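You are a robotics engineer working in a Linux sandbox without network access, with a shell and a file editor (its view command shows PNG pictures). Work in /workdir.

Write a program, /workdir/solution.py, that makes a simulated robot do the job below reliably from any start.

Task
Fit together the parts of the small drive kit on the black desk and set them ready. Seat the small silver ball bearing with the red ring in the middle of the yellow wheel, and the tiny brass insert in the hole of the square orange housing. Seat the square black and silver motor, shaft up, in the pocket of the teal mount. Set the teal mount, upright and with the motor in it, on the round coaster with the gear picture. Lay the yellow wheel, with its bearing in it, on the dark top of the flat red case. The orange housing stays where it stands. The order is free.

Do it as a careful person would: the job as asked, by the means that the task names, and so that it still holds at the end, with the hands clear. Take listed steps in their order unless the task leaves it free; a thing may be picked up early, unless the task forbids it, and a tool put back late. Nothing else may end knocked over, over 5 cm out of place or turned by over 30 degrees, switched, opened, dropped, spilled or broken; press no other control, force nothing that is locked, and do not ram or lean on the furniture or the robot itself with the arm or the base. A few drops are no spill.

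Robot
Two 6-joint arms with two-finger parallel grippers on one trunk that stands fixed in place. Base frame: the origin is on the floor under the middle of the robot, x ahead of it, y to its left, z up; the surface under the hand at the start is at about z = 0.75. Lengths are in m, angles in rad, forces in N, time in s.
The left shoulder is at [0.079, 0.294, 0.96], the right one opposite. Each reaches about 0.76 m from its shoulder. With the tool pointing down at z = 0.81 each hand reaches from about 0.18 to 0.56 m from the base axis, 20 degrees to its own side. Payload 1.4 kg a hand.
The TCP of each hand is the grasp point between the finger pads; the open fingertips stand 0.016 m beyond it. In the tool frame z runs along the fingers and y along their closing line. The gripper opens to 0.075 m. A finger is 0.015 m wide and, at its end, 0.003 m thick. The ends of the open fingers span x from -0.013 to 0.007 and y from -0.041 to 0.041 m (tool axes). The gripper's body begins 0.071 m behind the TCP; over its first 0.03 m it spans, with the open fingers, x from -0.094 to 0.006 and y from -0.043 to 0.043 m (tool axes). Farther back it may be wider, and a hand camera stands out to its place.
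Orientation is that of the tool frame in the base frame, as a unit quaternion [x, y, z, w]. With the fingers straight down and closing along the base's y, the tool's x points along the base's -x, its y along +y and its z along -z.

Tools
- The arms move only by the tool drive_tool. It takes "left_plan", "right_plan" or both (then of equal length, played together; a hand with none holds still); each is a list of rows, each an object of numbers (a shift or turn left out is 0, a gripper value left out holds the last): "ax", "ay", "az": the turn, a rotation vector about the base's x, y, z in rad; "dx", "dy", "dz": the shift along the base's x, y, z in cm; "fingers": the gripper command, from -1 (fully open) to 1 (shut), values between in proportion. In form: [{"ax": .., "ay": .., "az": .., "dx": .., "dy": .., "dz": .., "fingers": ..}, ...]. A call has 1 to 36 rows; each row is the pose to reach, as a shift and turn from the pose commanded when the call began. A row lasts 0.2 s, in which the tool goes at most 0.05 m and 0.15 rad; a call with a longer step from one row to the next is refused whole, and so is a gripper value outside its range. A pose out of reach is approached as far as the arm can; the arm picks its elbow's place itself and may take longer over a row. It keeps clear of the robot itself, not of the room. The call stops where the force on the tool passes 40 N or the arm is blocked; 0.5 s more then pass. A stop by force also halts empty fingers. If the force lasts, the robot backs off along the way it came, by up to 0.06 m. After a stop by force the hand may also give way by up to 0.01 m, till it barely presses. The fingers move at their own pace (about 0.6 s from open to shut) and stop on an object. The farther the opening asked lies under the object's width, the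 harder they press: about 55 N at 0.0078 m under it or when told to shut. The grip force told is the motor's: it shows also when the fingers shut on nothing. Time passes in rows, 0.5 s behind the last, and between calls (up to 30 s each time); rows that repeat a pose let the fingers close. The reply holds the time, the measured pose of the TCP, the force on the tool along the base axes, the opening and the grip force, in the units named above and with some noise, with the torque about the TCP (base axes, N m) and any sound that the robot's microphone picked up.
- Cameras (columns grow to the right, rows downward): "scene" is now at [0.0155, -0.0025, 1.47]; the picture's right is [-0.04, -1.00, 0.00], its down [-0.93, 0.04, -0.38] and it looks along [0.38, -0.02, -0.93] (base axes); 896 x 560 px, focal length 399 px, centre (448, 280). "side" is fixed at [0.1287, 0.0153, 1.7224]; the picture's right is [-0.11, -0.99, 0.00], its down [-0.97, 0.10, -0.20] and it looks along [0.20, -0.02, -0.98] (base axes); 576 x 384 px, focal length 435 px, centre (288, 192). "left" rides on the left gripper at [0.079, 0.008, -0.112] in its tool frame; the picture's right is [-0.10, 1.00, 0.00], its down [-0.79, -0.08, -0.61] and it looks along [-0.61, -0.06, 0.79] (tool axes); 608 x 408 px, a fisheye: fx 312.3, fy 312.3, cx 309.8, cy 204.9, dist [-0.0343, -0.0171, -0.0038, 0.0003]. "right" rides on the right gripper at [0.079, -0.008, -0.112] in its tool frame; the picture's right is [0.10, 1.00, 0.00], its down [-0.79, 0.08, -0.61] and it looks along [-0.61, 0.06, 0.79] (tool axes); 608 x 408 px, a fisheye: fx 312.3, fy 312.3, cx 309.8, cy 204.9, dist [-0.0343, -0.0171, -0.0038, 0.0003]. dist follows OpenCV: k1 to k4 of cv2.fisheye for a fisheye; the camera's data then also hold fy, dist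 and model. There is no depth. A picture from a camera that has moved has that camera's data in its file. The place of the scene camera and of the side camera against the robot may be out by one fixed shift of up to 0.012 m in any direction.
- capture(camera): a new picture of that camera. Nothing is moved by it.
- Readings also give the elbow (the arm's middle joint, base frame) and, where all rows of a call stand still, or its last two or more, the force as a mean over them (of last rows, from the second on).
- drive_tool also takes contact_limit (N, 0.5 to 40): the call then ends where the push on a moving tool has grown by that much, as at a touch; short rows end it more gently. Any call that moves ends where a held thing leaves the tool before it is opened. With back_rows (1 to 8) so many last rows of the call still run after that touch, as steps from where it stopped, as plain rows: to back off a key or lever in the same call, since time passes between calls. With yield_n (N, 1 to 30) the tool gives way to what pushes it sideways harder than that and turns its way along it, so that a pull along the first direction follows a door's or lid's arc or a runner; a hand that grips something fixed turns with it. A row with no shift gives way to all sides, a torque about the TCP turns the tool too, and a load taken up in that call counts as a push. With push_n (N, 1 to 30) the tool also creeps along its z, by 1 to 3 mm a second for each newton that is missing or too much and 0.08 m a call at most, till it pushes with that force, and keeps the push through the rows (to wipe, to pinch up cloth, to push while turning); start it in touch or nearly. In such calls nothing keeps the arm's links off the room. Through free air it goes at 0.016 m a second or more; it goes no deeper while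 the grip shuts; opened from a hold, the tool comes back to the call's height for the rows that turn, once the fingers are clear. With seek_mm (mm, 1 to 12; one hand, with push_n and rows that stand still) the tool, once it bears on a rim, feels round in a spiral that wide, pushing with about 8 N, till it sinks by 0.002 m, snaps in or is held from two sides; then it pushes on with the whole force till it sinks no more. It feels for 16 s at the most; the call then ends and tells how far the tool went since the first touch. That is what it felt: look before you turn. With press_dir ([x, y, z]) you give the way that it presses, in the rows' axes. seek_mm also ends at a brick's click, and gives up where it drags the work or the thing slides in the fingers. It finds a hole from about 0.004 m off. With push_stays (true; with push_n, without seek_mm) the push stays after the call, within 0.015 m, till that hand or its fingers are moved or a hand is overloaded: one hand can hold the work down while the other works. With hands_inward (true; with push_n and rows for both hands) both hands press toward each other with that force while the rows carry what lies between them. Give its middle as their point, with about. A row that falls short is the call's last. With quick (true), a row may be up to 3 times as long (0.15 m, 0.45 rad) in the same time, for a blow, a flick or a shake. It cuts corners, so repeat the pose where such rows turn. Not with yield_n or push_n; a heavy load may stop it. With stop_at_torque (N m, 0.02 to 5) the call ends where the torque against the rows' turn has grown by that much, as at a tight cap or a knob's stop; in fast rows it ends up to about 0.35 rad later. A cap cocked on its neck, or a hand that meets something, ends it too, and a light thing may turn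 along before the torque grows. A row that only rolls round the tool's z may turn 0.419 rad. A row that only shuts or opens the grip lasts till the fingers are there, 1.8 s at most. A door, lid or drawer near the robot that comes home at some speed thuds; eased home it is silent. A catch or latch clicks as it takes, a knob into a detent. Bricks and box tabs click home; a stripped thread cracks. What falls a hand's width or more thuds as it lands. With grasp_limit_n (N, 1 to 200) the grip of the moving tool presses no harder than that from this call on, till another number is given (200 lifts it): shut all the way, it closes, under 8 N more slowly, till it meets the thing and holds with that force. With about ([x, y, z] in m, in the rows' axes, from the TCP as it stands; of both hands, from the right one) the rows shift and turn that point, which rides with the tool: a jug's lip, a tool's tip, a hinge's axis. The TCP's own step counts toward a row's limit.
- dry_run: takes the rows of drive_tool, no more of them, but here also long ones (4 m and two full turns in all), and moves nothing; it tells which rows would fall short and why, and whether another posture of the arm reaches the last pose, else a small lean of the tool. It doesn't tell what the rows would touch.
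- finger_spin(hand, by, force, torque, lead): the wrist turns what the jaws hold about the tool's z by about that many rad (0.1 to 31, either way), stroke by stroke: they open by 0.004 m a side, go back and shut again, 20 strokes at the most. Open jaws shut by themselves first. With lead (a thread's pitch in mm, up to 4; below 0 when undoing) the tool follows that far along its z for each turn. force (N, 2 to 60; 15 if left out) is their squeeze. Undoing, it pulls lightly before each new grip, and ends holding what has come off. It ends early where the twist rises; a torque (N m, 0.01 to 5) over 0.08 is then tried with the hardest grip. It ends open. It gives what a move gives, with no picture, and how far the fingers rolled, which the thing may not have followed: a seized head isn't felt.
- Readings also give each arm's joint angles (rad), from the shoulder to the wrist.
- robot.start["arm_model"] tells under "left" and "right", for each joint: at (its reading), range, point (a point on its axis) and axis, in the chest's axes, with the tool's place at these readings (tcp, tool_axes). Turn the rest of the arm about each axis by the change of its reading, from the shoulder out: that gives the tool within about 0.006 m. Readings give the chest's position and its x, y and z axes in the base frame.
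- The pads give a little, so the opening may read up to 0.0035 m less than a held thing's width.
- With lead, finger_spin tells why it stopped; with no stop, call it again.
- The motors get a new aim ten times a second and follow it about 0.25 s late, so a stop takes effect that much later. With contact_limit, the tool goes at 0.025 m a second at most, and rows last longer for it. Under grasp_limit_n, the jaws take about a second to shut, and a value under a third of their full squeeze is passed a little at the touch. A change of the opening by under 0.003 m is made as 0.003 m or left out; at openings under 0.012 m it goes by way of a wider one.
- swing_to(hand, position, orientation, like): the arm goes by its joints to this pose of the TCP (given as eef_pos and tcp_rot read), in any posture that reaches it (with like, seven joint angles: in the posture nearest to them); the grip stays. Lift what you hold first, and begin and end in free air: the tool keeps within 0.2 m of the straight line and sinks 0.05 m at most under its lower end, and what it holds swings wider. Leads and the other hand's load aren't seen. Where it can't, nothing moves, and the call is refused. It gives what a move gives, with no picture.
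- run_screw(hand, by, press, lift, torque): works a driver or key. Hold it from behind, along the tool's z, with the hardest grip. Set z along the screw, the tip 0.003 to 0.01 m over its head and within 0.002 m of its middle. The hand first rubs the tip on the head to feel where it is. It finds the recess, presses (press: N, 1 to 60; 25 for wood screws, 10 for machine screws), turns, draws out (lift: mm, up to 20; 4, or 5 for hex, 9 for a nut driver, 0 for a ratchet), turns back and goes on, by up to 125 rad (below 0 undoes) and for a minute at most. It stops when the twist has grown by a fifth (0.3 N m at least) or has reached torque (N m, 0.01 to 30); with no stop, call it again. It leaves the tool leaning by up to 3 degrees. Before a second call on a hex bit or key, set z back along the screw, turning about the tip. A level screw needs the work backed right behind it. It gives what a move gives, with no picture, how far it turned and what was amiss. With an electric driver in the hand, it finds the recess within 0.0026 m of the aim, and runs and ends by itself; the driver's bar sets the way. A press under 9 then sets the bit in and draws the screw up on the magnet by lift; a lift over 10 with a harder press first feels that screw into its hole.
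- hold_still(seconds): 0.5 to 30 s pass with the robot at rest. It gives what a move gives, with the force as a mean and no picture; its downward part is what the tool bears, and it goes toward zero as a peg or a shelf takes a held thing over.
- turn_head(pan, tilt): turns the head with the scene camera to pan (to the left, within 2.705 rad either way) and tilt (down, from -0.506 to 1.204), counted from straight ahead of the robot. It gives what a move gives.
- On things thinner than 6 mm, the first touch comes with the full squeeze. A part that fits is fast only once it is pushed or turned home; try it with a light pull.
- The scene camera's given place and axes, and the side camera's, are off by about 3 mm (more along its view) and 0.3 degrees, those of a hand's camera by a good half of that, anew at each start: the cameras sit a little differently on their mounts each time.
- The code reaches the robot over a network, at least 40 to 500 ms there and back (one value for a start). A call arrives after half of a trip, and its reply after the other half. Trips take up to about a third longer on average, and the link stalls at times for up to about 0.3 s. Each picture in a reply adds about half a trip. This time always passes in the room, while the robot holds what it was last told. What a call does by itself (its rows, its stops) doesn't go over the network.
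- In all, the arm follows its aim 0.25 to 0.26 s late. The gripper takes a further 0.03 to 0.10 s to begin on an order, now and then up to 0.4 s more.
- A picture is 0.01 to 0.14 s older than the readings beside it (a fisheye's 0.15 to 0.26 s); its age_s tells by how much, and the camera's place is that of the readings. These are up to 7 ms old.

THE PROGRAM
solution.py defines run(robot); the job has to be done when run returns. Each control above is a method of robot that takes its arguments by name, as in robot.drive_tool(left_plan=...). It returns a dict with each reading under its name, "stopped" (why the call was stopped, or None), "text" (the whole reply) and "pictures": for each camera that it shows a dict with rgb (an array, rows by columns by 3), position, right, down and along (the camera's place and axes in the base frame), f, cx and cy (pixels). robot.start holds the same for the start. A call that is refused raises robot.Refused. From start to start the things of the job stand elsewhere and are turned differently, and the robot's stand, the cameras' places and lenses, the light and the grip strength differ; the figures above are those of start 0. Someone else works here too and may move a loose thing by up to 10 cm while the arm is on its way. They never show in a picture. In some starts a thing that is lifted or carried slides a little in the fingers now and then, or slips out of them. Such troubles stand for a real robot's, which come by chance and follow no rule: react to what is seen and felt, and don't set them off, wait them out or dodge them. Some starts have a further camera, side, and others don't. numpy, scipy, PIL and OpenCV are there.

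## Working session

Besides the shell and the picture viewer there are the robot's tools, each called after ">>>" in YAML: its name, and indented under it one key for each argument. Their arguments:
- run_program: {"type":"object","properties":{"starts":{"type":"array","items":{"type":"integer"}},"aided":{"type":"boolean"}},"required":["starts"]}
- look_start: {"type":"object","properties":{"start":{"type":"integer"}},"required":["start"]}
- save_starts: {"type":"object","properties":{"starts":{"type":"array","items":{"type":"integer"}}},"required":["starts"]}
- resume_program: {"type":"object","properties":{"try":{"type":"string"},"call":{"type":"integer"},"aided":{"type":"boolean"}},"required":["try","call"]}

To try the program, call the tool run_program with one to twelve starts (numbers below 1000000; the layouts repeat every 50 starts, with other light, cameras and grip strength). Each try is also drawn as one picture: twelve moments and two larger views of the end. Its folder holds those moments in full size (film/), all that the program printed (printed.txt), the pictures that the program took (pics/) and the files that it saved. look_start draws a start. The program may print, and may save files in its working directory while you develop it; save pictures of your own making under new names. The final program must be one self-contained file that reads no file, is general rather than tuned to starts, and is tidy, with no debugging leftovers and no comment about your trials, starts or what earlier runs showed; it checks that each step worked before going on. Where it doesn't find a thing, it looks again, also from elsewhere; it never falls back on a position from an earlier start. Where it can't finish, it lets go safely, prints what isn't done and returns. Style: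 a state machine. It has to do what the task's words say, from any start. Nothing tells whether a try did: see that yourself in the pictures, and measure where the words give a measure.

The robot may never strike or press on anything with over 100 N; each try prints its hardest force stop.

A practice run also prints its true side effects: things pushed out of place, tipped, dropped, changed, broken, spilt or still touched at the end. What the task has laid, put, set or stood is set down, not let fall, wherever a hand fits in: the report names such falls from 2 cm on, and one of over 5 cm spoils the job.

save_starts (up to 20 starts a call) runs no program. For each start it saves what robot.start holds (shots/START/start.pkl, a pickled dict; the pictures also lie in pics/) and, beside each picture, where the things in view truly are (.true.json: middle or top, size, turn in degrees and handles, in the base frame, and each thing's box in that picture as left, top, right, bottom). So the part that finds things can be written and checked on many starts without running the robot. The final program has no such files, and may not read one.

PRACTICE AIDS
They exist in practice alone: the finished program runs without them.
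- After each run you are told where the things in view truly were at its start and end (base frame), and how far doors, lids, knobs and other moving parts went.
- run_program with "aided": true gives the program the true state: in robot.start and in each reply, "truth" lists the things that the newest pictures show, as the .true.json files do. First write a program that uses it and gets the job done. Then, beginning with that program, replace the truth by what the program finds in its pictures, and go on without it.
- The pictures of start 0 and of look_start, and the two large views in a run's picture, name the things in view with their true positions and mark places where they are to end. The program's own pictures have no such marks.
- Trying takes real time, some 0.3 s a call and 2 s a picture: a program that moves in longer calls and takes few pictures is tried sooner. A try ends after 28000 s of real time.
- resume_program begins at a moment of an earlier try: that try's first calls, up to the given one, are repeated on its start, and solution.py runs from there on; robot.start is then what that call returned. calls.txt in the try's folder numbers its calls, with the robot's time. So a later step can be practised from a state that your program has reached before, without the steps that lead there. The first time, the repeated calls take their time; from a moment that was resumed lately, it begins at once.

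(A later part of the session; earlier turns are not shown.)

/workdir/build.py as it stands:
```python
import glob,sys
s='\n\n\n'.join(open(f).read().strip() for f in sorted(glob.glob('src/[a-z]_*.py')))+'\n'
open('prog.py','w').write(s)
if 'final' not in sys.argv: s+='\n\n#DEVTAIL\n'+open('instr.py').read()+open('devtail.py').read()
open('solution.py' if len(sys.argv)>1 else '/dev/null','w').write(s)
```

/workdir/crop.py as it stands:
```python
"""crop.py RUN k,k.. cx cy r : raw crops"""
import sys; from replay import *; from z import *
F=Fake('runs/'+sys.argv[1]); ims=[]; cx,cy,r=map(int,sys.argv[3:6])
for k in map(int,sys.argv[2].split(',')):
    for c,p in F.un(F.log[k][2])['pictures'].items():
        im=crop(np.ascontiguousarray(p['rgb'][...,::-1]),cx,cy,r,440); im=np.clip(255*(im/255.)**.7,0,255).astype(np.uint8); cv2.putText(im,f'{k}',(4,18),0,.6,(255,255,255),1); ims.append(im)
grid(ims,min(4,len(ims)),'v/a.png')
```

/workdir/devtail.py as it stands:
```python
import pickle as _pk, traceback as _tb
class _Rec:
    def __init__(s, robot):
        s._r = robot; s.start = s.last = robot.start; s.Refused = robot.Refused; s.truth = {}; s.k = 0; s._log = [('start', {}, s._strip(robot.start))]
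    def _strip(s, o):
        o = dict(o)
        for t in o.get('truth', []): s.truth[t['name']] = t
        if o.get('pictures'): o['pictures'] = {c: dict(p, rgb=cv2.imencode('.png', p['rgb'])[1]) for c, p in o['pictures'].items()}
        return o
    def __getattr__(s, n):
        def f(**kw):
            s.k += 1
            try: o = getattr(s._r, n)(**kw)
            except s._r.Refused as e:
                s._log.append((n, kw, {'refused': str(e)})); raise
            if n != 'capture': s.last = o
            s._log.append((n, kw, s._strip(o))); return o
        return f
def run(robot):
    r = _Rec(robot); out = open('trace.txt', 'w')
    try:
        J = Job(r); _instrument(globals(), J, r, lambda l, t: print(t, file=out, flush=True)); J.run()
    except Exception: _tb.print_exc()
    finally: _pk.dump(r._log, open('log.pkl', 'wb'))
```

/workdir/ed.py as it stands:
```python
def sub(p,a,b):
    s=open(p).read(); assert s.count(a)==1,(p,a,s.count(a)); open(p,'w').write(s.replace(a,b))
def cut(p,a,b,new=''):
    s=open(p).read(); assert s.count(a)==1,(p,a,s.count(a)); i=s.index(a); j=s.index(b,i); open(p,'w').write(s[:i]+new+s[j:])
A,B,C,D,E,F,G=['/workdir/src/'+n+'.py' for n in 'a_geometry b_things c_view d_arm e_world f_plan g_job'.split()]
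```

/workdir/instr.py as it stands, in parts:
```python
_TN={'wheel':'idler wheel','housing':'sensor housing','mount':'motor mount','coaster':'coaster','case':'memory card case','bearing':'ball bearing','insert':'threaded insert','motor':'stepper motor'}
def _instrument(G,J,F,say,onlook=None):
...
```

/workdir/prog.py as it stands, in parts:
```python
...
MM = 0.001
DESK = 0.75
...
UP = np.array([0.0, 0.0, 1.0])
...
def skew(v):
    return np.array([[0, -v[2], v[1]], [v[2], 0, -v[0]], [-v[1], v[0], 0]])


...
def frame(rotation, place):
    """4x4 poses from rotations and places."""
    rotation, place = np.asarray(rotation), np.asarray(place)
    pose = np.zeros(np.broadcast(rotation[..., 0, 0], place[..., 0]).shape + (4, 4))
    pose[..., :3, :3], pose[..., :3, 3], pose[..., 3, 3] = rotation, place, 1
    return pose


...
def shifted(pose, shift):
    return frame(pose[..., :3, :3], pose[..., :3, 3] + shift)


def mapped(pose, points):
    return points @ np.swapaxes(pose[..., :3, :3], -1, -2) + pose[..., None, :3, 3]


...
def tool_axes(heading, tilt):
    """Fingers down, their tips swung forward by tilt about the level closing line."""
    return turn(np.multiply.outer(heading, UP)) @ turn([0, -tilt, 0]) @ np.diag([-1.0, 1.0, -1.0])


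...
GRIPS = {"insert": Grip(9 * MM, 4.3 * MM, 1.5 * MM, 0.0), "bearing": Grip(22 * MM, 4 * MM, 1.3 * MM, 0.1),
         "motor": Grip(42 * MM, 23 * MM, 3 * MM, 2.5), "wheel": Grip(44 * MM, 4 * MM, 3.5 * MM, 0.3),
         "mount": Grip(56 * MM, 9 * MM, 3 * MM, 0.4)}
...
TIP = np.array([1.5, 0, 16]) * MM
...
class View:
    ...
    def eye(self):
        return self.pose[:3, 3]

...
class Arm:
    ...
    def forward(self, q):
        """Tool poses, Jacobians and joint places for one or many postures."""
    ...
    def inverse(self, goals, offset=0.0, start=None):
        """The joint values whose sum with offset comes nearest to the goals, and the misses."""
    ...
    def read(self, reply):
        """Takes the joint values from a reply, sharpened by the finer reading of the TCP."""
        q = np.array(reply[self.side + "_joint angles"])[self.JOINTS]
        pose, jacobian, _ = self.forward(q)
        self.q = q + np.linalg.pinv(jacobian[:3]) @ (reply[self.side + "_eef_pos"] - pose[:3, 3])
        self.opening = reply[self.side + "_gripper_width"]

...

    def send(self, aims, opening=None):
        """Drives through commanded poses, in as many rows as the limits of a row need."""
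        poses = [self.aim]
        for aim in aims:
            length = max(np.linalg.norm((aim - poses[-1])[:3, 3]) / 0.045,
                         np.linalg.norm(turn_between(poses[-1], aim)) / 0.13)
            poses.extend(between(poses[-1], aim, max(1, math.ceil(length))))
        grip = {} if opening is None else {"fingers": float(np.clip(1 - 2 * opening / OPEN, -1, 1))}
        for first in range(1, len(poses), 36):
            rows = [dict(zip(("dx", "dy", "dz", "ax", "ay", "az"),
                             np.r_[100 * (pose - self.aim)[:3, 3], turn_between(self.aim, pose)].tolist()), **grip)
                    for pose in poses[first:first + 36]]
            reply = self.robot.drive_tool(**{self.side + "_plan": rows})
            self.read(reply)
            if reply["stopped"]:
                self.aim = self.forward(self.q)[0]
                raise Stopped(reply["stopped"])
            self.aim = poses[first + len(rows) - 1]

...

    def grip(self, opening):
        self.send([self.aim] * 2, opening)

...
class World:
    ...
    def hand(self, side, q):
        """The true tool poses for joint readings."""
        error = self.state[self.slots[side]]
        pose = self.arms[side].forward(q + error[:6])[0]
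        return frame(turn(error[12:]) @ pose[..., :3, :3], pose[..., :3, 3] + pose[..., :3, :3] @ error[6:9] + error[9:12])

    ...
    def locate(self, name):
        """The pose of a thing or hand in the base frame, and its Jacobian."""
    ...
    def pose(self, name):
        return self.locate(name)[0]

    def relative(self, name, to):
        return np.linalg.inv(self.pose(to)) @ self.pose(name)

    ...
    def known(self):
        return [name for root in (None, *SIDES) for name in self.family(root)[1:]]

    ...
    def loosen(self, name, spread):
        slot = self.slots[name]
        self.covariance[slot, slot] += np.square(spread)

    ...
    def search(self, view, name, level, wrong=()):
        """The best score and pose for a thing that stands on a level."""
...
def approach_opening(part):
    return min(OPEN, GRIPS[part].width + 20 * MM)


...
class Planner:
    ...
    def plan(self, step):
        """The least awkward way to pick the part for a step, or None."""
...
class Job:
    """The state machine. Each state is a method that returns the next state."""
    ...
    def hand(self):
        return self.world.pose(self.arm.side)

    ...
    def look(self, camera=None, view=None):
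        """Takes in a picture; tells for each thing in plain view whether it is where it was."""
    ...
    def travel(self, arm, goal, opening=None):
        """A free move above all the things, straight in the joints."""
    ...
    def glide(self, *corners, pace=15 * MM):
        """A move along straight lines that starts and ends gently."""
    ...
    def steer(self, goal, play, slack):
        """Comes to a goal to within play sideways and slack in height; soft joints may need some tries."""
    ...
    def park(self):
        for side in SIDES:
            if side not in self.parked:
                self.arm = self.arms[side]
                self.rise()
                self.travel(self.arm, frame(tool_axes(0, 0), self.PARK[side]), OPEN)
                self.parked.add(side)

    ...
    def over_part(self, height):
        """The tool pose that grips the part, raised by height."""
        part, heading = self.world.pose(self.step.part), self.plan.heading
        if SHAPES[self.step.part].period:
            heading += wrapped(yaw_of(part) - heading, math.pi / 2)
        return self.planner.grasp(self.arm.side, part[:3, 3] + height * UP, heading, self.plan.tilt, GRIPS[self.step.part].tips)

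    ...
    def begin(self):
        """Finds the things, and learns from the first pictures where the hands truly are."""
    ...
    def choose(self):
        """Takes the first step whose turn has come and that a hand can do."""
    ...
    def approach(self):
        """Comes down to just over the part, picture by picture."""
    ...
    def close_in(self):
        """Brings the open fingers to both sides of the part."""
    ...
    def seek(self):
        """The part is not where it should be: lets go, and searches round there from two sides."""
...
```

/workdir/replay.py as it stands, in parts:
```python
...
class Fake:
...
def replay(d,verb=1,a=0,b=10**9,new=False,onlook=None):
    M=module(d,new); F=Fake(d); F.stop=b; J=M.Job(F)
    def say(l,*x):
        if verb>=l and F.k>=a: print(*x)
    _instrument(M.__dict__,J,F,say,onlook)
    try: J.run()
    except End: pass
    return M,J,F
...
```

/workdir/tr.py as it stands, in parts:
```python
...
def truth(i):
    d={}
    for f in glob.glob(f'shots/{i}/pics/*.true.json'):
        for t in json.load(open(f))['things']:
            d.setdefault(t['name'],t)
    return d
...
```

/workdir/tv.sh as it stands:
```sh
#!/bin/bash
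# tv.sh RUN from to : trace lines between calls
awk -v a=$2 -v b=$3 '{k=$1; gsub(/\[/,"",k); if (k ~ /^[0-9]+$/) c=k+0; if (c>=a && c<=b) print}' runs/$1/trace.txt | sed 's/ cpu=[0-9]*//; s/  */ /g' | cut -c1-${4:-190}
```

```bash
cd /workdir && cat > g2.py <<'E'
import sys,glob,re,numpy as np
part=sys.argv[1]; rows=[]
for d in sorted(glob.glob('runs/0[12][0-9]_start*/trace.txt')):
    if d<'runs/016' or d.startswith('runs/020'): continue
    L=open(d).read().split('\n'); tilt=None
    for i,l in enumerate(L):
        m=re.search(r'approach (\w+) (\w+) tilt (-?\d+)',l)
        if m: tilt=int(m[3])
        if re.search(r'\] grasp '+part,l):
            b=[x for x in L[:i] if 'tip-p' in x][-1]; n=next((x for x in L[i+1:i+4] if ' in [' in x),''); c=next((x for x in L[i+3:i+9] if ' in [' in x),'') if n else ''
            f=lambda x,k:(re.search(k+r' (\[.*?\])',x) or [0,''])[1]
            rows.append((tilt,f"{d[5:-10]:12} t{tilt:3} tip-p {f(b,'tip-p'):16} went {f(L[i+1],'went'):17} w {L[i+1].split()[-1]:5} in {f(n,' in'):17} lean {f(n,'lean'):12} later {f(c,' in')}"))
for t,r in sorted(rows):
    if t>=int(sys.argv[2]): print(r)
E
python g2.py insert 8; python g2.py insert -30 | grep " t  0" | awk '{print $0}' | head -14;  python g2.py bearing 8
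```

```text
019_start28  t 15 tip-p [4.2 0.7 6.3]    went [-0.2 -0.1 0.8]   w 7.6   in [7.3 0.0 21.8]    lean [-0.0 0.0]   later [7.3 0.0 21.8]
016_start11  t 20 tip-p [2.3 0.9 6.2]    went [0.1 -1.2 -0.1]   w 7.6   in [6.1 0.0 20.9]    lean [-0.0 0.0]   later [6.1 0.0 20.9]
019_start38  t 20 tip-p [3.8 -0.5 7.3]   went [0.8 0.3 0.1]     w 7.7   in [8.3 0.0 21.4]    lean [-0.0 -0.0]  later [8.3 0.0 21.4]
018_start26  t 25 tip-p [3.3 -1.5 7.5]   went [-0.2 0.1 0.6]    w 7.8   in [7.7 0.0 22.0]    lean [-0.1 0.0]   later [7.7 0.0 22.0]
019_start37  t 25 tip-p [2.6 0.6 6.8]    went [2.1 -1.0 -0.1]   w 7.5   in [8.7 0.0 20.1]    lean [0.0 0.0]    later [8.7 0.0 20.0]
019_start33  t 34 tip-p [3.3 -0.6 7.7]   went [0.3 -0.3 0.1]    w 0.0   in                   lean              later 
017_start18  t 38 tip-p [3.2 1.3 8.1]    went [-0.3 0.4 -1.0]   w 7.6   in [8.1 -0.0 19.8]   lean [0.0 -0.0]   later [8.1 -0.0 19.8]
018_start18  t 38 tip-p [1.9 0.8 7.4]    went [0.9 0.4 -1.4]    w 7.6   in                   lean              later 
018_start18  t 38 tip-p [3.6 0.6 8.1]    went [0.2 0.3 0.1]     w 7.6   in [9.5 -0.0 20.2]   lean [-0.0 -0.0]  later [9.4 -0.0 20.2]
019_start33  t 38 tip-p [2.4 -0.5 8.4]   went [0.7 -0.8 1.4]    w 0.0   in                   lean              later 
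019_start36  t 38 tip-p [3.3 0.6 7.8]    went [0.1 0.3 -1.2]    w 7.8   in [8.0 -0.0 19.5]   lean [-0.0 0.0]   later [7.8 -0.0 19.8]
016_start10  t  0 tip-p [-0.7 -0.5 4.4]  went [0.7 -0.5 -0.1]   w 7.8   in [1.2 -0.0 20.3]   lean [0.0 0.0]    later [1.2 0.0 20.3]
016_start8   t  0 tip-p [-0.7 -0.6 3.9]  went [-0.5 0.1 -0.7]   w 7.6   in [0.4 -0.0 19.2]   lean [-0.0 -0.0]  later [0.4 -0.0 19.2]
016_start9   t  0 tip-p [-0.0 -0.3 3.9]  went [0.1 -0.2 0.0]    w 7.4   in [1.3 0.0 19.9]    lean [-0.0 -0.0]  later [1.3 -0.0 19.9]
017_start12  t  0 tip-p [0.6 0.1 4.8]    went [0.0 0.1 -0.5]    w 7.5   in [2.1 0.0 20.2]    lean [0.0 -0.0]   later [2.1 0.0 20.2]
017_start13  t  0 tip-p [0.5 -0.9 4.9]   went [-1.2 -0.0 -1.9]  w 7.7   in [0.9 0.0 18.9]    lean [-0.0 0.0]   later [0.9 0.0 18.9]
017_start14  t  0 tip-p [0.0 -0.3 3.3]   went [0.4 0.1 -0.0]    w 7.8   in [1.7 0.0 19.3]    lean [0.0 0.0]    later [1.8 0.0 19.2]
017_start15  t  0 tip-p [0.3 0.4 5.1]    went [0.2 -0.1 -0.2]   w 7.7   in [1.9 -0.0 21.0]   lean [-0.0 -0.0]  later [1.9 -0.0 21.0]
017_start16  t  0 tip-p [0.9 -0.4 4.5]   went [-0.2 0.0 0.1]    w 7.3   in [2.1 -0.0 20.7]   lean [-0.0 -0.0]  later [2.1 -0.0 20.7]
017_start17  t  0 tip-p [-0.3 -0.7 3.4]  went [-0.2 0.3 -0.1]   w 7.7   in [0.8 -0.0 19.3]   lean [-0.0 -0.0]  later [0.8 -0.0 19.3]
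017_start18  t  0 tip-p [-0.1 0.9 2.8]   went [0.8 -0.6 2.5]    w 7.6   in [2.7 0.5 21.4]    lean [1.7 -0.7]   later [2.8 0.4 21.4]
017_start19  t  0 tip-p [0.6 0.6 4.1]    went [0.3 0.1 -2.9]    w 7.8   in [2.1 0.1 17.2]    lean [0.0 0.1]    later [2.1 0.0 17.2]
017_start20  t  0 tip-p [-0.6 -0.6 5.2]  went [0.3 0.2 -0.2]    w 7.7   in [1.2 0.0 21.0]    lean [0.0 0.1]    later [1.2 0.0 21.0]
017_start21  t  0 tip-p [0.8 0.5 4.5]    went [0.5 0.0 0.0]     w 7.7   in [2.6 -0.0 20.5]   lean [-0.0 0.0]   later [2.7 0.0 20.4]
017_start22  t  0 tip-p [-0.3 -1.0 3.9]  went [0.1 0.4 0.2]     w 7.8   in [0.8 -0.0 20.1]   lean [-0.0 -0.0]  later [0.8 -0.0 20.1]
017_start18  t  8 tip-p [1.9 -0.5 5.0]   went [0.1 -0.3 -0.1]   w 20.4  in [5.0 0.3 20.8]    lean [0.1 -0.4]   later [5.2 0.3 20.5]
017_start22  t 20 tip-p [2.0 0.3 4.9]    went [0.9 0.4 0.8]     w 20.3  in [5.3 -0.2 20.6]   lean [-0.1 -0.0]  later [5.3 -0.3 20.6]
019_start37  t 20 tip-p [4.1 -0.2 5.5]   went [-0.2 -0.4 -1.0]  w 20.6  in                   lean              later 
019_start37  t 20 tip-p [4.3 0.4 6.4]    went [1.4 0.4 2.9]     w 0.0   in                   lean              later 
019_start37  t 20 tip-p [4.7 0.4 6.7]    went [-0.7 -0.2 -1.4]  w 20.6  in [7.5 0.1 20.2]    lean [-0.4 0.2]   later [7.4 0.1 20.5]
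019_start27  t 25 tip-p [2.6 0.1 5.7]    went [0.1 -0.9 0.3]    w 20.5  in [6.3 -0.4 20.4]   lean [-0.0 0.1]   later [6.2 -0.4 20.4]
018_start21  t 30 tip-p [3.4 -1.1 5.9]   went [-0.5 -1.3 -0.1]  w 20.3  in [7.2 -0.1 19.6]   lean [-0.2 -0.1]  later [7.3 -0.1 19.5]
```

```bash
cd /workdir && export OMP_NUM_THREADS=1 OPENBLAS_NUM_THREADS=1 && cat replay.py && cat > q1.py <<'E'
import sys; from replay import *
np.set_printoptions(precision=1,suppress=True)
def on(M,J,F,s,v):
    W=J.world; T=F.truth
    if v.camera in M.SIDES and 'insert' in W.known():
        p,jac=W.locate('insert'); h,hj=W.locate(v.camera); d=(np.c_[np.eye(3),-M.skew(p[:3,3])]@(jac-hj)); sd=np.sqrt(np.diag(d@W.covariance@d.T))*1000
        print(F.k,'ins',p[:2,3]*1000,'case',W.pose('case')[:2,3]*1000,'true',T.get('threaded insert',{}).get('centre'),T['memory card case']['centre'],'sd',sd, 'tip',M.mapped(h,M.TIP)[0]*1000)
replay('runs/019_start33',-1,0,38,False,on)
E
timeout 200 python q1.py
```

```text
"""replay.py RUNDIR [verbosity] [from call] [to call]: replays a logged run through the run's own solution.py (or --new: prog.py)"""
import sys,pickle,cv2,numpy as np,types,time
from instr import _instrument,_TN as TN
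np.set_printoptions(precision=1,suppress=True,linewidth=220)
class End(BaseException): pass
class Fake:
    class Refused(Exception): pass
    def __init__(s,d):
        s.log=pickle.load(open(d+'/log.pkl','rb')); s.k=0; s.truth={}; s.start=s.un(s.log[0][2]); s.last=s.start; s.stop=10**9; s.hook=None
    def un(s,o):
        o=dict(o)
        if o.get('pictures'): o['pictures']={c:dict(p,rgb=cv2.imdecode(p['rgb'],1)) for c,p in o['pictures'].items()}
        for t in o.get('truth',[]): s.truth[t['name']]=t
        return o
    def __getattr__(s,n):
        def f(**kw):
            s.k+=1
            if s.k>=len(s.log) or s.k>s.stop: raise End()
            m,_,o=s.log[s.k]
            if m!=n: print('DIVERGED',s.k,m,n); raise End()
            if 'refused' in o: print('REFUSED',o['refused']); raise s.Refused(o['refused'])
            if n!='capture': s.last=o
            return s.un(o)
        return f
def module(d,new=False):
    src=open('prog.py' if new else d+'/solution.py').read().split('#DEVTAIL')[0]
    M=types.ModuleType('M'); sys.modules['M']=M; exec(compile(src,'prog.py' if new else d+'/solution.py','exec'),M.__dict__); return M
def overlay(M,W,v,z=2):
    im=cv2.resize(v.rgb[...,::-1].astype(np.uint8),None,fx=z,fy=z,interpolation=cv2.INTER_CUBIC)
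    for n in W.known():
        o=W.outline(v,n)
        if len(o.index)<2: continue
        off,st=v.edges(M.SHAPES[n],o,2)
        for u,a,b in zip(o.pixels,off,st): cv2.circle(im,tuple(np.rint(((u+.5)*z-.5)*8).astype(int)),9,(0,255,0) if b>0 and abs(a)<.8 else (255,0,255),-1,cv2.LINE_AA,3)
    return im
def replay(d,verb=1,a=0,b=10**9,new=False,onlook=None):
    M=module(d,new); F=Fake(d); F.stop=b; J=M.Job(F)
    def say(l,*x):
        if verb>=l and F.k>=a: print(*x)
    _instrument(M.__dict__,J,F,say,onlook)
    try: J.run()
    except End: pass
    return M,J,F
if __name__=='__main__':
    A=[x for x in sys.argv[1:] if x!='--new']
    replay(A[0],*map(int,A[1:]),new='--new' in sys.argv)
4 ins [547.3  43.5] case [503.7 132.8] true None [0.502, 0.131, 0.76] sd [0.7 0.4 0.7] tip [306.2 146.2 952.8]
4 ins [547.6  43.5] case [503.8 132.9] true None [0.502, 0.131, 0.76] sd [0.7 0.5 0.6] tip [ 310.5 -120.8  946.8]
6 ins [547.8  43.5] case [503.7 132.8] true [0.546, 0.041, 0.754] [0.502, 0.131, 0.76] sd [0.7 0.2 0.8] tip [551.6  46.  844.4]
9 ins [547.9  43.4] case [503.6 132.9] true [0.546, 0.041, 0.754] [0.502, 0.131, 0.76] sd [0.5 0.2 0.3] tip [549.7  44.5 796.4]
11 ins [547.8  43.4] case [503.5 133. ] true [0.546, 0.041, 0.754] [0.502, 0.131, 0.76] sd [0.5 0.2 0.2] tip [548.7  44.7 773.2]
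13 ins [547.9  43.4] case [503.5 133. ] true [0.546, 0.041, 0.754] [0.502, 0.131, 0.76] sd [0.5 0.4 0.3] tip [548.9  43.9 761.1]
18 ins [552.4  45.6] case [503.3 133.1] true [0.551, 0.043, 0.754] [0.502, 0.131, 0.76] sd [0.5 0.2 0.5] tip [548.5  43.2 836.5]
23 ins [552.5  45.7] case [503.4 133.2] true [0.551, 0.043, 0.754] [0.502, 0.131, 0.76] sd [0.5 0.1 0.5] tip [555.   47.3 850.3]
26 ins [552.3  45.8] case [503.4 133.2] true [0.551, 0.043, 0.754] [0.502, 0.131, 0.76] sd [0.4 0.1 0.3] tip [556.2  46.8 797.1]
28 ins [552.2  45.8] case [503.4 133.2] true [0.551, 0.043, 0.754] [0.502, 0.131, 0.76] sd [0.4 0.1 0.2] tip [554.8  46.6 772.7]
30 ins [552.1  45.9] case [503.4 133.2] true [0.551, 0.043, 0.754] [0.502, 0.131, 0.76] sd [0.4 0.1 0.2] tip [554.3  46.  760.5]
38 ins [644.9 -20.3] case [503.3 133.3] true [0.645, -0.025, 0.755] [0.502, 0.131, 0.76] sd [0.7 0.6 0.5] tip [463.6  43.9 842.4]
```

```bash
cd /workdir && python - <<'E'
from ed import *
sub(D,'''    def send(self, aims, opening=None):''','''    def send(self, aims, opening=None, **options):''')
sub(D,'''self.robot.drive_tool(**{self.side + "_plan": rows})''','''self.robot.drive_tool(**{self.side + "_plan": rows}, **options)''')
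sub(D,'''    def grip(self, opening):
        self.send([self.aim] * 2, opening)''','''    def grip(self, opening, force=200):
        self.send([self.aim] * 2, opening, grasp_limit_n=force)''')
E
cat > x6.py <<'E'
def _exp(J):
    W,Pl=J.world,J.planner
    J.begin(); J.choose(); J.plan=J.plan._replace(tilt=math.radians(36))
    g=GRIPS['insert']; J.approach(); arm=J.arm; R=J.robot
    tr=lambda:np.array(R.truth['threaded insert']['centre'])*1000
    for tips,force in ((3,6),(3,8),(3.6,8),(4.3,8),(4.3,6),(4.3,8),(5,8),(5,8),(5.7,8),(5.7,8),(6.4,8),(6.4,8),(7.1,8),(7.1,8)):
        GRIPS['insert']=g._replace(tips=tips*MM)
        J.close_in(); p0=tr(); t0=R.last['clock']
        arm.grip(0,force); w1=arm.opening; f1=R.last[arm.side+'_grasp_force']; t1=R.last['clock']
        top=lambda:(mapped(W.relative('insert',arm.side),9*MM*UP)[0]-arm.finger_shift)[[0,2]]*1000
        a=top(); w2=0
        if w1>.006 and tips<5.5: arm.grip(0); w2=arm.opening
        b=top(); f2=R.last[arm.side+'_grasp_force']; arm.grip(approach_opening('insert'))
        J.glide(shifted(J.hand(),.03*UP)); W.loosen('insert',(.003,.003,0,0,0,0)); s=J.look()
        print(f'tips {tips} F{force} w {w1*1000:.1f} f {f1} dt {t1-t0:.1f} top {a.round(1)} -> w {w2*1000:.1f} f {f2} top {b.round(1)} moved {(tr()-p0).round()} seen {s.get("insert")}')
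        if not s.get('insert'):
            J.seek(); W.loosen('insert',(.001,.001,0,0,0,0))
            if 'insert' not in W.known() or W.pose('insert')[0,3]>.6: break
            J.approach()
        J.steer(J.over_part(.012),.002,.003); J.look()
    J.park()
Job.run=_exp
E
python build.py; (cat prog.py x6.py; echo; echo "#DEVTAIL"; cat instr.py devtail.py) > solution.py; python -c "import ast;ast.parse(open('solution.py').read())"
```

```text
(no output)
```

>>> run_program:
  starts: [33,83]
  aided: true

```text
start 33: the program ran to its end; ended at 39 s after 21 calls; force stops 0; side effects: none; picture: runs/021_start33/film.png
truly, at the start (base frame, m): ball bearing middle [0.402, 0.119, 0.753], turned 100.0 degrees; idler wheel middle [0.286, 0.154, 0.758], turned 136.0 degrees; sensor housing middle [0.267, 0.074, 0.762], turned 38.0 degrees; stepper motor middle [0.448, -0.139, 0.78], turned -79.0 degrees; motor mount middle [0.345, -0.149, 0.762], turned 154.0 degrees; coaster middle [0.412, -0.029, 0.754], turned 88.0 degrees; memory card case middle [0.502, 0.131, 0.76], turned 84.0 degrees; moon lamp power button middle [0.638, -0.162, 0.806], slid to -0.0 (shut 0.0, open 0.002); mouse mat middle [0.432, 0.42, 0.751], turned -48.0 degrees; moon lamp middle [0.685, -0.135, 0.893], turned -60.0 degrees; marker pen middle [0.678, 0.077, 0.845], turned 0.0 degrees; marker pen middle [0.678, 0.043, 0.835], turned 0.0 degrees; computer mouse middle [0.47, 0.46, 0.771], turned -40.0 degrees; marker pen middle [0.712, 0.077, 0.85], turned 0.0 degrees; pen cup middle [0.695, 0.06, 0.802], turned 0.0 degrees; marker pen middle [0.712, 0.043, 0.84], turned 0.0 degrees
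truly, at the end (base frame, m): ball bearing middle [0.402, 0.119, 0.753], turned 100.0 degrees; idler wheel middle [0.286, 0.154, 0.758], turned 136.0 degrees; threaded insert middle [0.625, 0.003, 0.754], turned 146.0 degrees; sensor housing middle [0.267, 0.074, 0.762], turned 38.0 degrees; stepper motor middle [0.448, -0.139, 0.78], turned -79.0 degrees; motor mount middle [0.345, -0.149, 0.762], turned 154.0 degrees; coaster middle [0.412, -0.029, 0.754], turned 88.0 degrees; memory card case middle [0.502, 0.131, 0.76], turned 84.0 degrees; mouse mat middle [0.432, 0.42, 0.751], turned -48.0 degrees; computer mouse middle [0.47, 0.46, 0.771], turned -40.0 degrees; small printer print head middle [0.51, -0.505, 0.778], slid to 0.0 (shut -0.135, open 0.005); small printer arm middle [0.531, -0.51, 0.777], slid to -0.0003 (shut -0.112, open 0.08); keyboard enter key middle [0.242, 0.708, 0.772], slid to -0.0 (shut 0.0, open 0.002); wide monitor power button middle [0.597, 0.571, 0.924], slid to -0.0 (shut 0.0, open 0.002); keyboard escape key middle [0.268, 0.738, 0.772], slid to -0.0 (shut 0.0, open 0.002); round sign middle [0.45, -0.435, 0.626], turned -90.0 degrees
truly, parts that move: moon lamp power button slides from 0 (shut) to 2 (open) mm: -0 at the start, -0 to -0 on the way, -0 at the end; keyboard enter key slides from 0 (shut) to 2 (open) mm: -0 at the start, -0 to -0 on the way, -0 at the end; keyboard escape key slides from 0 (shut) to 2 (open) mm: -0 at the start, -0 to -0 on the way, -0 at the end; wide monitor power button slides from 0 (shut) to 2 (open) mm: -0 at the start, -0 to -0 on the way, -0 at the end; small printer print head slides from -135 (shut) to 5 (open) mm: 0 at the start, 0 to 0 on the way, 0 at the end; small printer arm slides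 from -112 (shut) to 80 (open) mm: -0.3 at the start, -0.3 to -0.3 on the way, -0.3 at the end; small printer bed slides from -10 (shut) to 120 (open) mm: -0 at the start, -0 to -0 on the way, -0 at the end; upright monitor power button slides from 0 (shut) to 2 (open) mm: -0 at the start, -0 to -0 on the way, -0 at the end
tips 3 F6 w 0.0 f 32.7 dt 2.7 top [-1.  10.8] -> w 0.0 f 32.7 top [-1.  10.8] moved [0. 0. 0.] seen None

start 83: the program ran to its end; ended at 247 s after 197 calls; force stops 0; side effects: none; picture: runs/021_start83/film.png
truly, at the start (base frame, m): ball bearing middle [0.402, 0.119, 0.753], turned 100.0 degrees; idler wheel middle [0.286, 0.154, 0.758], turned 136.0 degrees; sensor housing middle [0.267, 0.074, 0.762], turned 38.0 degrees; stepper motor middle [0.448, -0.139, 0.78], turned -79.0 degrees; motor mount middle [0.345, -0.149, 0.762], turned 154.0 degrees; coaster middle [0.412, -0.029, 0.754], turned 88.0 degrees; memory card case middle [0.502, 0.131, 0.76], turned 84.0 degrees; mouse mat middle [0.432, 0.42, 0.751], turned -48.0 degrees; computer mouse middle [0.47, 0.46, 0.771], turned -40.0 degrees; marker pen middle [0.678, 0.077, 0.845], turned 0.0 degrees; marker pen middle [0.678, 0.043, 0.835], turned 0.0 degrees; marker pen middle [0.712, 0.077, 0.85], turned 0.0 degrees; upright monitor power button middle [0.72, 0.208, 0.809], slid to -0.0 (shut 0.0, open 0.002); moon lamp power button middle [0.638, -0.162, 0.806], slid to -0.0 (shut 0.0, open 0.002); moon lamp middle [0.685, -0.135, 0.893], turned -60.0 degrees; pen cup middle [0.695, 0.06, 0.802], turned 0.0 degrees
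truly, at the end (base frame, m): ball bearing middle [0.402, 0.119, 0.753], turned 100.0 degrees; idler wheel middle [0.286, 0.154, 0.758], turned 136.0 degrees; sensor housing middle [0.267, 0.074, 0.762], turned 38.0 degrees; stepper motor middle [0.448, -0.139, 0.78], turned -79.0 degrees; motor mount middle [0.345, -0.149, 0.762], turned 154.0 degrees; coaster middle [0.412, -0.029, 0.754], turned 88.0 degrees; memory card case middle [0.502, 0.131, 0.76], turned 84.0 degrees; mouse mat middle [0.432, 0.42, 0.751], turned -48.0 degrees; computer mouse middle [0.47, 0.46, 0.771], turned -40.0 degrees; small printer print head middle [0.51, -0.505, 0.778], slid to 0.0 (shut -0.135, open 0.005); keyboard enter key middle [0.242, 0.708, 0.772], slid to -0.0 (shut 0.0, open 0.002); small printer arm middle [0.531, -0.51, 0.777], slid to -0.0003 (shut -0.112, open 0.08); keyboard escape key middle [0.268, 0.738, 0.772], slid to -0.0 (shut 0.0, open 0.002); wide monitor power button middle [0.597, 0.571, 0.924], slid to -0.0 (shut 0.0, open 0.002); round sign middle [0.45, -0.435, 0.626], turned -90.0 degrees; keyboard middle [0.172, 0.76, 0.762], turned -41.0 degrees
truly, parts that move: upright monitor power button slides from 0 (shut) to 2 (open) mm: -0 at the start, -0 to -0 on the way, -0 at the end; moon lamp power button slides from 0 (shut) to 2 (open) mm: -0 at the start, -0 to -0 on the way, -0 at the end; wide monitor power button slides from 0 (shut) to 2 (open) mm: -0 at the start, -0 to -0 on the way, -0 at the end; small printer print head slides from -135 (shut) to 5 (open) mm: 0 at the start, 0 to 0 on the way, 0 at the end; small printer arm slides from -112 (shut) to 80 (open) mm: -0.3 at the start, -0.3 to -0.3 on the way, -0.3 at the end; small printer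 bed slides from -10 (shut) to 120 (open) mm: -0 at the start, -0 to -0 on the way, -0 at the end; small printer start button slides from 0 (shut) to 2 (open) mm: -0 at the start, -0 to -0 on the way, -0 at the end; keyboard enter key slides from 0 (shut) to 2 (open) mm: -0 at the start, -0 to -0 on the way, -0 at the end
tips 3 F6 w 8.1 f 9.6 dt 3.1 top [ 0.3 10. ] -> w 7.5 f 58.4 top [0.3 9.9] moved [0. 1. 0.] seen True
tips 3 F8 w 7.8 f 32.5 dt 2.8 top [ 1.6 11.2] -> w 7.8 f 33.0 top [ 1.8 11.1] moved [0. 0. 0.] seen True
tips 3.6 F8 w 7.8 f 27.9 dt 2.5 top [ 2.2 12.1] -> w 7.8 f 27.7 top [ 2.3 12.2] moved [0. 0. 0.] seen True
tips 4.3 F8 w 7.8 f 27.3 dt 2.6 top [ 1.8 12.5] -> w 7.8 f 26.6 top [ 1.9 12.5] moved [0. 0. 0.] seen True
tips 4.3 F6 w 8.1 f 9.4 dt 3.0 top [ 3.2 11.7] -> w 7.5 f 57.8 top [ 3.7 11.5] moved [1. 1. 0.] seen True
tips 4.3 F8 w 8.4 f 7.3 dt 2.5 top [ 1.9 11.8] -> w 8.4 f 7.8 top [ 1.9 11.8] moved [-1. -2.  0.] seen True
tips 5 F8 w 7.8 f 19.1 dt 2.5 top [ 2.5 13.3] -> w 7.8 f 19.3 top [ 2.5 13.3] moved [0. 1. 0.] seen True
tips 5 F8 w 7.5 f 44.2 dt 3.0 top [ 4.9 12.8] -> w 7.5 f 43.9 top [ 4.9 12.8] moved [0. 0. 0.] seen True
tips 5.7 F8 w 8.1 f 9.0 dt 3.1 top [ 5.  13.6] -> w 0.0 f 9.0 top [ 5.  13.6] moved [0. 0. 0.] seen True
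tips 5.7 F8 w 7.8 f 21.0 dt 2.6 top [ 2.4 12.1] -> w 0.0 f 21.0 top [ 2.4 12.1] moved [0. 0. 0.] seen True
tips 6.4 F8 w 8.1 f 12.3 dt 2.3 top [ 0.2 13.7] -> w 0.0 f 12.3 top [ 0.2 13.7] moved [0. 1. 0.] seen True
tips 6.4 F8 w 7.8 f 22.4 dt 2.7 top [ 1.7 12.7] -> w 0.0 f 22.4 top [ 1.7 12.7] moved [ 0. -1.  0.] seen True
tips 7.1 F8 w 7.8 f 26.1 dt 2.5 top [ 3.8 12.5] -> w 0.0 f 26.1 top [ 3.8 12.5] moved [0. 0. 0.] seen True
tips 7.1 F8 w 0.0 f 44.0 dt 2.6 top [ 8.8 15.5] -> w 0.0 f 44.0 top [ 8.8 15.5] moved [0. 0. 0.] seen True
```

```bash
cd /workdir && export OMP_NUM_THREADS=1 OPENBLAS_NUM_THREADS=1 && ./tv.sh 021_start33 4 21 200 | grep -v search; cat > q2.py <<'E'
import sys; from replay import *
F=Fake('runs/'+sys.argv[1])
for k in map(int,sys.argv[2].split(',')):
    n,kw,o=F.log[k]; print(k,n,{a:b for a,b in kw.items() if 'plan' not in a}); print(o['text'][:900]); print([ (t['name'],t['centre']) for t in o.get('truth',[]) if 'insert' in t['name']])
E
python q2.py 021_start33 14; python q2.py 019_start33 14,31;  timeout 100 python crop.py 021_start33 9,11,13,17 310 170 70
```

```text
 4 scene 
 4 scene coa mou whe hou cas mot bea ins
 4 left coa mou whe hou cas mot bea ins
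 4 right coa mou whe hou cas mot bea
[4 t=9] choose 
[4 t=9] approach insert left tilt 36 head 15 cost 1.27 -> housing
 5 follow n17 err [0.9 -0.7 -0.8] went [301.1 -382.0 -119.4] F[-4.7 3.8 -1.4] w 75.0
 6 left cas ins | tip-p [4.2 0.9 91.3] fs [0.6 -0.8 2.6]
 7 grip [29.0] went [0.5 -0.8 -1.2] F[-3.4 3.4 -0.1] w 29.0
 8 follow n6 err [0.1 -0.7 1.9] went [-0.8 -1.1 -45.8] F[-0.1 0.8 1.5] w 29.0
 9 left cas !INS | tip-p [3.6 -0.6 45.0] fs [0.6 -0.8 2.6]
[9 t=20] close_in insert
 10 follow n5 err [-0.6 -0.4 0.7] went [-0.9 -0.1 -37.9] F[0.1 -0.4 1.3] w 29.0
 11 left cas | tip-p [2.5 -0.6 7.5] fs [0.6 -0.8 2.6]
 12 grip [0.0] went [-1.9 1.4 -4.3] F[-1.7 1.7 1.0] w 0.0
 13 grip [29.0] went [0.2 0.3 -0.1] F[-3.0 2.4 0.7] w 29.0
 14 follow n5 err [-1.5 0.6 -5.1] went [-1.7 0.8 24.8] F[-3.8 2.8 -1.9] w 29.0
 15 left cas | tip-p [-0.3 2.3 27.0] fs [0.6 -0.8 2.6]
[15 t=28] seek insert
 16 grip [29.0] went [0.2 -0.0 0.4] F[-0.3 0.4 -2.3] w 29.0
 17 follow n7 err [-0.2 1.1 -3.6] went [-0.5 1.3 58.3] F[-1.9 1.6 -2.8] w 29.0
 18 grip [75.0] went [-0.4 -0.5 0.3] F[1.3 -0.4 -2.4] w 74.7
 19 left cas
 19 left cas ins | tip-p [-67.8 60.2 85.4] fs [0.6 -0.8 2.4]
 20 follow n3 err [-0.3 0.2 -3.2] went [-0.3 0.2 1.1] F[0.8 0.1 -2.1] w 74.7
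 21 follow n17 err [0.5 0.2 5.2] went [-291.6 374.7 125.8] F[2.3 0.6 0.8] w 74.7
14 drive_tool {}
clock: 27.9
left_eef_pos: [0.5364, 0.0378, 0.7949]
left_tcp_rot: [-0.134, 0.944, 0.019, 0.3]
left_wrist_force: [-3.8, 2.8, -1.9]
left_moment: [-0.03, -0.05, 0.01]
left_gripper_width: 0.029
left_grasp_force: 0.0
left_joint angles: [0.576, 0.929, 0.0, 1.272, 0.478, 1.986, 0.757]
left_elbow: [0.254, 0.1741, 1.118]
right_eef_pos: [0.2488, -0.4213, 0.9806]
right_tcp_rot: [0.001, 1.0, -0.003, 0.0]
right_wrist_force: [0.7, -0.3, 1.3]
right_moment: [-0.04, -0.06, 0.0]
right_gripper_width: 0.075
right_grasp_force: 0.1
right_joint angles: [-0.478, -0.04, 0.0, 1.862, 1.316, 1.576, -0.476]
right_elbow: [0.068, -0.3039, 1.2241]
left joints allow a turn about the tool's z of: [2.793, -1.222]
chest position: [0.0, -0.0002, 0.9601]
chest axes: [[1.0, 0.0, 0.0], [0.0, 1.0, 0.0], [0.0, 0.0, 1.0]]
head pan, tilt: [-0.002, 1.049]
[('threaded insert', [0.625, 0.003, 0.754])]
14 drive_tool {}
clock: 25.1
left_eef_pos: [0.5396, 0.0347, 0.7765]
left_tcp_rot: [-0.135, 0.937, 0.014, 0.321]
left_wrist_force: [-1.4, 0.1, 2.4]
left_mean force: [-1.18, 0.45, 2.12]
left_moment: [0.02, 0.08, -0.01]
left_gripper_width: 0.0
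left_grasp_force: 44.3
left_joint angles: [0.585, 0.951, 0.0, 1.326, 0.363, 2.011, 0.757]
left_elbow: [0.2559, 0.1699, 1.113]
right_eef_pos: [0.2488, -0.4213, 0.9806]
right_tcp_rot: [0.001, 1.0, -0.003, 0.0]
right_wrist_force: [0.6, 0.2, 0.1]
right_mean force: [1.42, -0.44, 0.25]
right_moment: [-0.01, -0.05, -0.02]
right_gripper_width: 0.075
right_grasp_force: 0.1
right_joint angles: [-0.478, -0.04, 0.0, 1.862, 1.316, 1.576, -0.476]
right_elbow: [0.068, -0.3039, 1.2241]
left joints allow a turn about the tool's z of: [2.793, -1.222]
chest position: [0.0, -0.0002, 0.9601]
chest axes: [[1.0, 0.0, 0.0], [0.0, 1.0, 0.0], [0.0, 0.0, 1.0]]
head pan, tilt: [-0.002, 1.049]
[('threaded insert', [0.55, 0.042, 0.755])]
31 drive_tool {}
clock: 51.3
left_eef_pos: [0.5447, 0.0387, 0.7768]
left_tcp_rot: [-0.01, 0.955, -0.025, 0.296]
left_wrist_force: [-0.8, 0.8, 1.8]
left_mean force: [-1.18, 1.33, 1.99]
left_moment: [-0.03, 0.04, -0.07]
left_gripper_width: 0.0
left_grasp_force: 40.3
left_joint angles: [0.534, 0.935, 0.0, 1.349, 0.304, 1.826, 0.483]
left_elbow: [0.2601, 0.182, 1.1169]
right_eef_pos: [0.2482, -0.4212, 0.9805]
right_tcp_rot: [0.001, 1.0, -0.003, 0.0]
right_wrist_force: [1.2, 0.5, 0.5]
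right_mean force: [1.02, -0.23, 0.0]
right_moment: [-0.06, 0.0, -0.01]
right_gripper_width: 0.075
right_grasp_force: 0.1
right_joint angles: [-0.478, -0.04, 0.0, 1.864, 1.318, 1.576, -0.476]
right_elbow: [0.068, -0.3039, 1.2241]
left joints allow a turn about the tool's z of: [2.618, -1.571]
chest position: [0.0, -0.0002, 0.9601]
chest axes: [[1.0, 0.0, 0.0], [0.0, 1.0, 0.0], [0.0, 0.0, 1.0]]
head pan, tilt: [-0.002, 1.049]
[('threaded insert', [0.613, 0.003, 0.755])]
```

View /workdir/v/a.png

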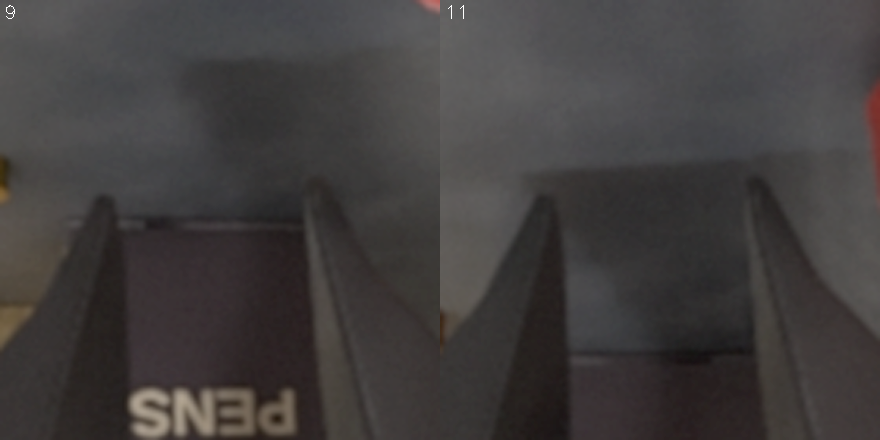

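```bash
cd /workdir && cat > x7.py <<'E'
def _exp(J):
    import pickle
    W,Pl=J.world,J.planner; J.park(); out=[]; rng=np.random.default_rng(1)
    for side,x,y,hd,tl in (('left',.40,.1,-.5,0),('left',.54,.04,.1,.6),('right',.45,-.1,.3,.1)):
        if J.arm.side!=side: J.park()
        J.arm=arm=J.arms[side]; P=frame(tool_axes(hd,tl),(x,y,DESK+.10)); J.travel(arm,shifted(P,.03*UP),.029)
        tip=lambda:mapped(arm.forward(arm.q)[0],TIP)[0]*1000
        for k in range(32):
            var='ABCD'[k%4]; G=shifted(P,rng.normal(size=3)*[.004,.004,.002])
            J.glide(shifted(G,.014*UP)); arm.send([arm.aim],.029); J.glide(G); p0,q0=tip(),arm.q; a0=arm.inverse(arm.aim,start=arm.q)[0]
            if var=='A': arm.send([arm.aim]*2,0.009)
            if var=='B': arm.send([arm.forward(arm.q)[0]]*2,0.009)
            if var=='C': arm.send([arm.aim],0.009)
            if var=='D': arm.send([arm.forward(arm.q)[0]]*2)
            p1,q1=tip(),arm.q
            arm.send([arm.aim]*2,.004)
            out.append((side,x,var,p1-p0,(q1-q0)*1000,(a0-q0)*1000,tip()-p1))
    pickle.dump(out,open('x7.pkl','wb'))
Job.run=_exp
E
python build.py; (cat prog.py x7.py; echo; echo "#DEVTAIL"; cat instr.py devtail.py) > solution.py; python -c "import ast;ast.parse(open('solution.py').read())"
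```

```text
(no output)
```

>>> run_program:
  starts: [33,15]
  aided: true

```text
start 33: the program ran to its end; ended at 618 s after 486 calls; force stops 0; side effects: none; picture: runs/022_start33/film.png
truly, at the start (base frame, m): ball bearing middle [0.402, 0.119, 0.753], turned 100.0 degrees; idler wheel middle [0.286, 0.154, 0.758], turned 136.0 degrees; sensor housing middle [0.267, 0.074, 0.762], turned 38.0 degrees; stepper motor middle [0.448, -0.139, 0.78], turned -79.0 degrees; motor mount middle [0.345, -0.149, 0.762], turned 154.0 degrees; coaster middle [0.412, -0.029, 0.754], turned 88.0 degrees; memory card case middle [0.502, 0.131, 0.76], turned 84.0 degrees; moon lamp power button middle [0.638, -0.162, 0.806], slid to -0.0 (shut 0.0, open 0.002); mouse mat middle [0.432, 0.42, 0.751], turned -48.0 degrees; moon lamp middle [0.685, -0.135, 0.893], turned -60.0 degrees; marker pen middle [0.678, 0.077, 0.845], turned 0.0 degrees; marker pen middle [0.678, 0.043, 0.835], turned 0.0 degrees; computer mouse middle [0.47, 0.46, 0.771], turned -40.0 degrees; marker pen middle [0.712, 0.077, 0.85], turned 0.0 degrees; pen cup middle [0.695, 0.06, 0.802], turned 0.0 degrees; marker pen middle [0.712, 0.043, 0.84], turned 0.0 degrees
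truly, at the end (base frame, m): ball bearing middle [0.402, 0.119, 0.753], turned 100.0 degrees; idler wheel middle [0.286, 0.154, 0.758], turned 136.0 degrees; threaded insert middle [0.546, 0.041, 0.754], turned 150.0 degrees; sensor housing middle [0.267, 0.074, 0.762], turned 38.0 degrees; stepper motor middle [0.448, -0.139, 0.78], turned -79.0 degrees; motor mount middle [0.345, -0.149, 0.762], turned 154.0 degrees; coaster middle [0.412, -0.029, 0.754], turned 88.0 degrees; memory card case middle [0.502, 0.131, 0.76], turned 84.0 degrees; moon lamp power button middle [0.638, -0.162, 0.806], slid to -0.0 (shut 0.0, open 0.002); moon lamp middle [0.685, -0.135, 0.893], turned -60.0 degrees; marker pen middle [0.678, 0.043, 0.835], turned 0.0 degrees; marker pen middle [0.678, 0.077, 0.845], turned 0.0 degrees; mouse mat middle [0.432, 0.42, 0.751], turned -48.0 degrees; pen cup middle [0.695, 0.06, 0.802], turned 0.0 degrees; marker pen middle [0.712, 0.043, 0.84], turned 0.0 degrees; computer mouse middle [0.47, 0.46, 0.771], turned -40.0 degrees
truly, parts that move: moon lamp power button slides from 0 (shut) to 2 (open) mm: -0 at the start, -0 to -0 on the way, -0 at the end; keyboard enter key slides from 0 (shut) to 2 (open) mm: -0 at the start, -0 to -0 on the way, -0 at the end; keyboard escape key slides from 0 (shut) to 2 (open) mm: -0 at the start, -0 to -0 on the way, -0 at the end; wide monitor power button slides from 0 (shut) to 2 (open) mm: -0 at the start, -0 to -0 on the way, -0 at the end; small printer print head slides from -135 (shut) to 5 (open) mm: 0 at the start, 0 to 0 on the way, 0 at the end; small printer arm slides from -112 (shut) to 80 (open) mm: -0.3 at the start, -0.3 to -0.3 on the way, -0.3 at the end; small printer bed slides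 from -10 (shut) to 120 (open) mm: -0 at the start, -0 to -0 on the way, -0 at the end; upright monitor power button slides from 0 (shut) to 2 (open) mm: -0 at the start, -0 to -0 on the way, -0 at the end

start 15: the program ran to its end; ended at 635 s after 486 calls; force stops 0; side effects: none; picture: runs/022_start15/film.png
truly, at the start (base frame, m): ball bearing middle [0.486, 0.02, 0.753], turned -160.0 degrees; idler wheel middle [0.405, 0.08, 0.758], turned -109.0 degrees; threaded insert middle [0.508, 0.131, 0.754], turned 22.0 degrees; sensor housing middle [0.392, -0.014, 0.762], turned 73.0 degrees; stepper motor middle [0.485, -0.089, 0.78], turned -154.0 degrees; motor mount middle [0.474, -0.216, 0.762], turned 65.0 degrees; coaster middle [0.6, -0.07, 0.754], turned 0.0 degrees; memory card case middle [0.643, 0.081, 0.76], turned -8.0 degrees; mouse mat middle [0.532, 0.37, 0.751], turned -48.0 degrees; computer mouse middle [0.57, 0.41, 0.771], turned -40.0 degrees
truly, at the end (base frame, m): ball bearing middle [0.486, 0.02, 0.753], turned -160.0 degrees; idler wheel middle [0.405, 0.08, 0.758], turned -109.0 degrees; threaded insert middle [0.508, 0.131, 0.754], turned 22.0 degrees; sensor housing middle [0.392, -0.014, 0.762], turned 73.0 degrees; stepper motor middle [0.485, -0.089, 0.78], turned -154.0 degrees; motor mount middle [0.474, -0.216, 0.762], turned 65.0 degrees; coaster middle [0.6, -0.07, 0.754], turned 0.0 degrees; memory card case middle [0.643, 0.081, 0.76], turned -8.0 degrees; moon lamp power button middle [0.738, -0.212, 0.806], slid to -0.0 (shut 0.0, open 0.002); keyboard enter key middle [0.342, 0.658, 0.772], slid to -0.0 (shut 0.0, open 0.002); marker pen middle [0.778, -0.007, 0.835], turned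 0.0 degrees; moon lamp middle [0.785, -0.185, 0.893], turned -60.0 degrees; marker pen middle [0.778, 0.027, 0.845], turned 0.0 degrees; keyboard escape key middle [0.368, 0.688, 0.772], slid to -0.0 (shut 0.0, open 0.002); pen cup middle [0.795, 0.01, 0.802], turned 0.0 degrees; mouse mat middle [0.532, 0.37, 0.751], turned -48.0 degrees
truly, parts that move: keyboard enter key slides from 0 (shut) to 2 (open) mm: -0 at the start, -0 to -0 on the way, -0 at the end; keyboard escape key slides from 0 (shut) to 2 (open) mm: -0 at the start, -0 to -0 on the way, -0 at the end; keyboard space key slides from 0 (shut) to 2 (open) mm: -0 at the start, -0 to -0 on the way, -0 at the end; keyboard shift key slides from 0 (shut) to 2 (open) mm: -0 at the start, -0 to -0 on the way, -0 at the end; small printer print head slides from -135 (shut) to 5 (open) mm: 0 at the start, 0 to 0 on the way, 0 at the end; moon lamp power button slides from 0 (shut) to 2 (open) mm: -0 at the start, -0 to -0 on the way, -0 at the end
```

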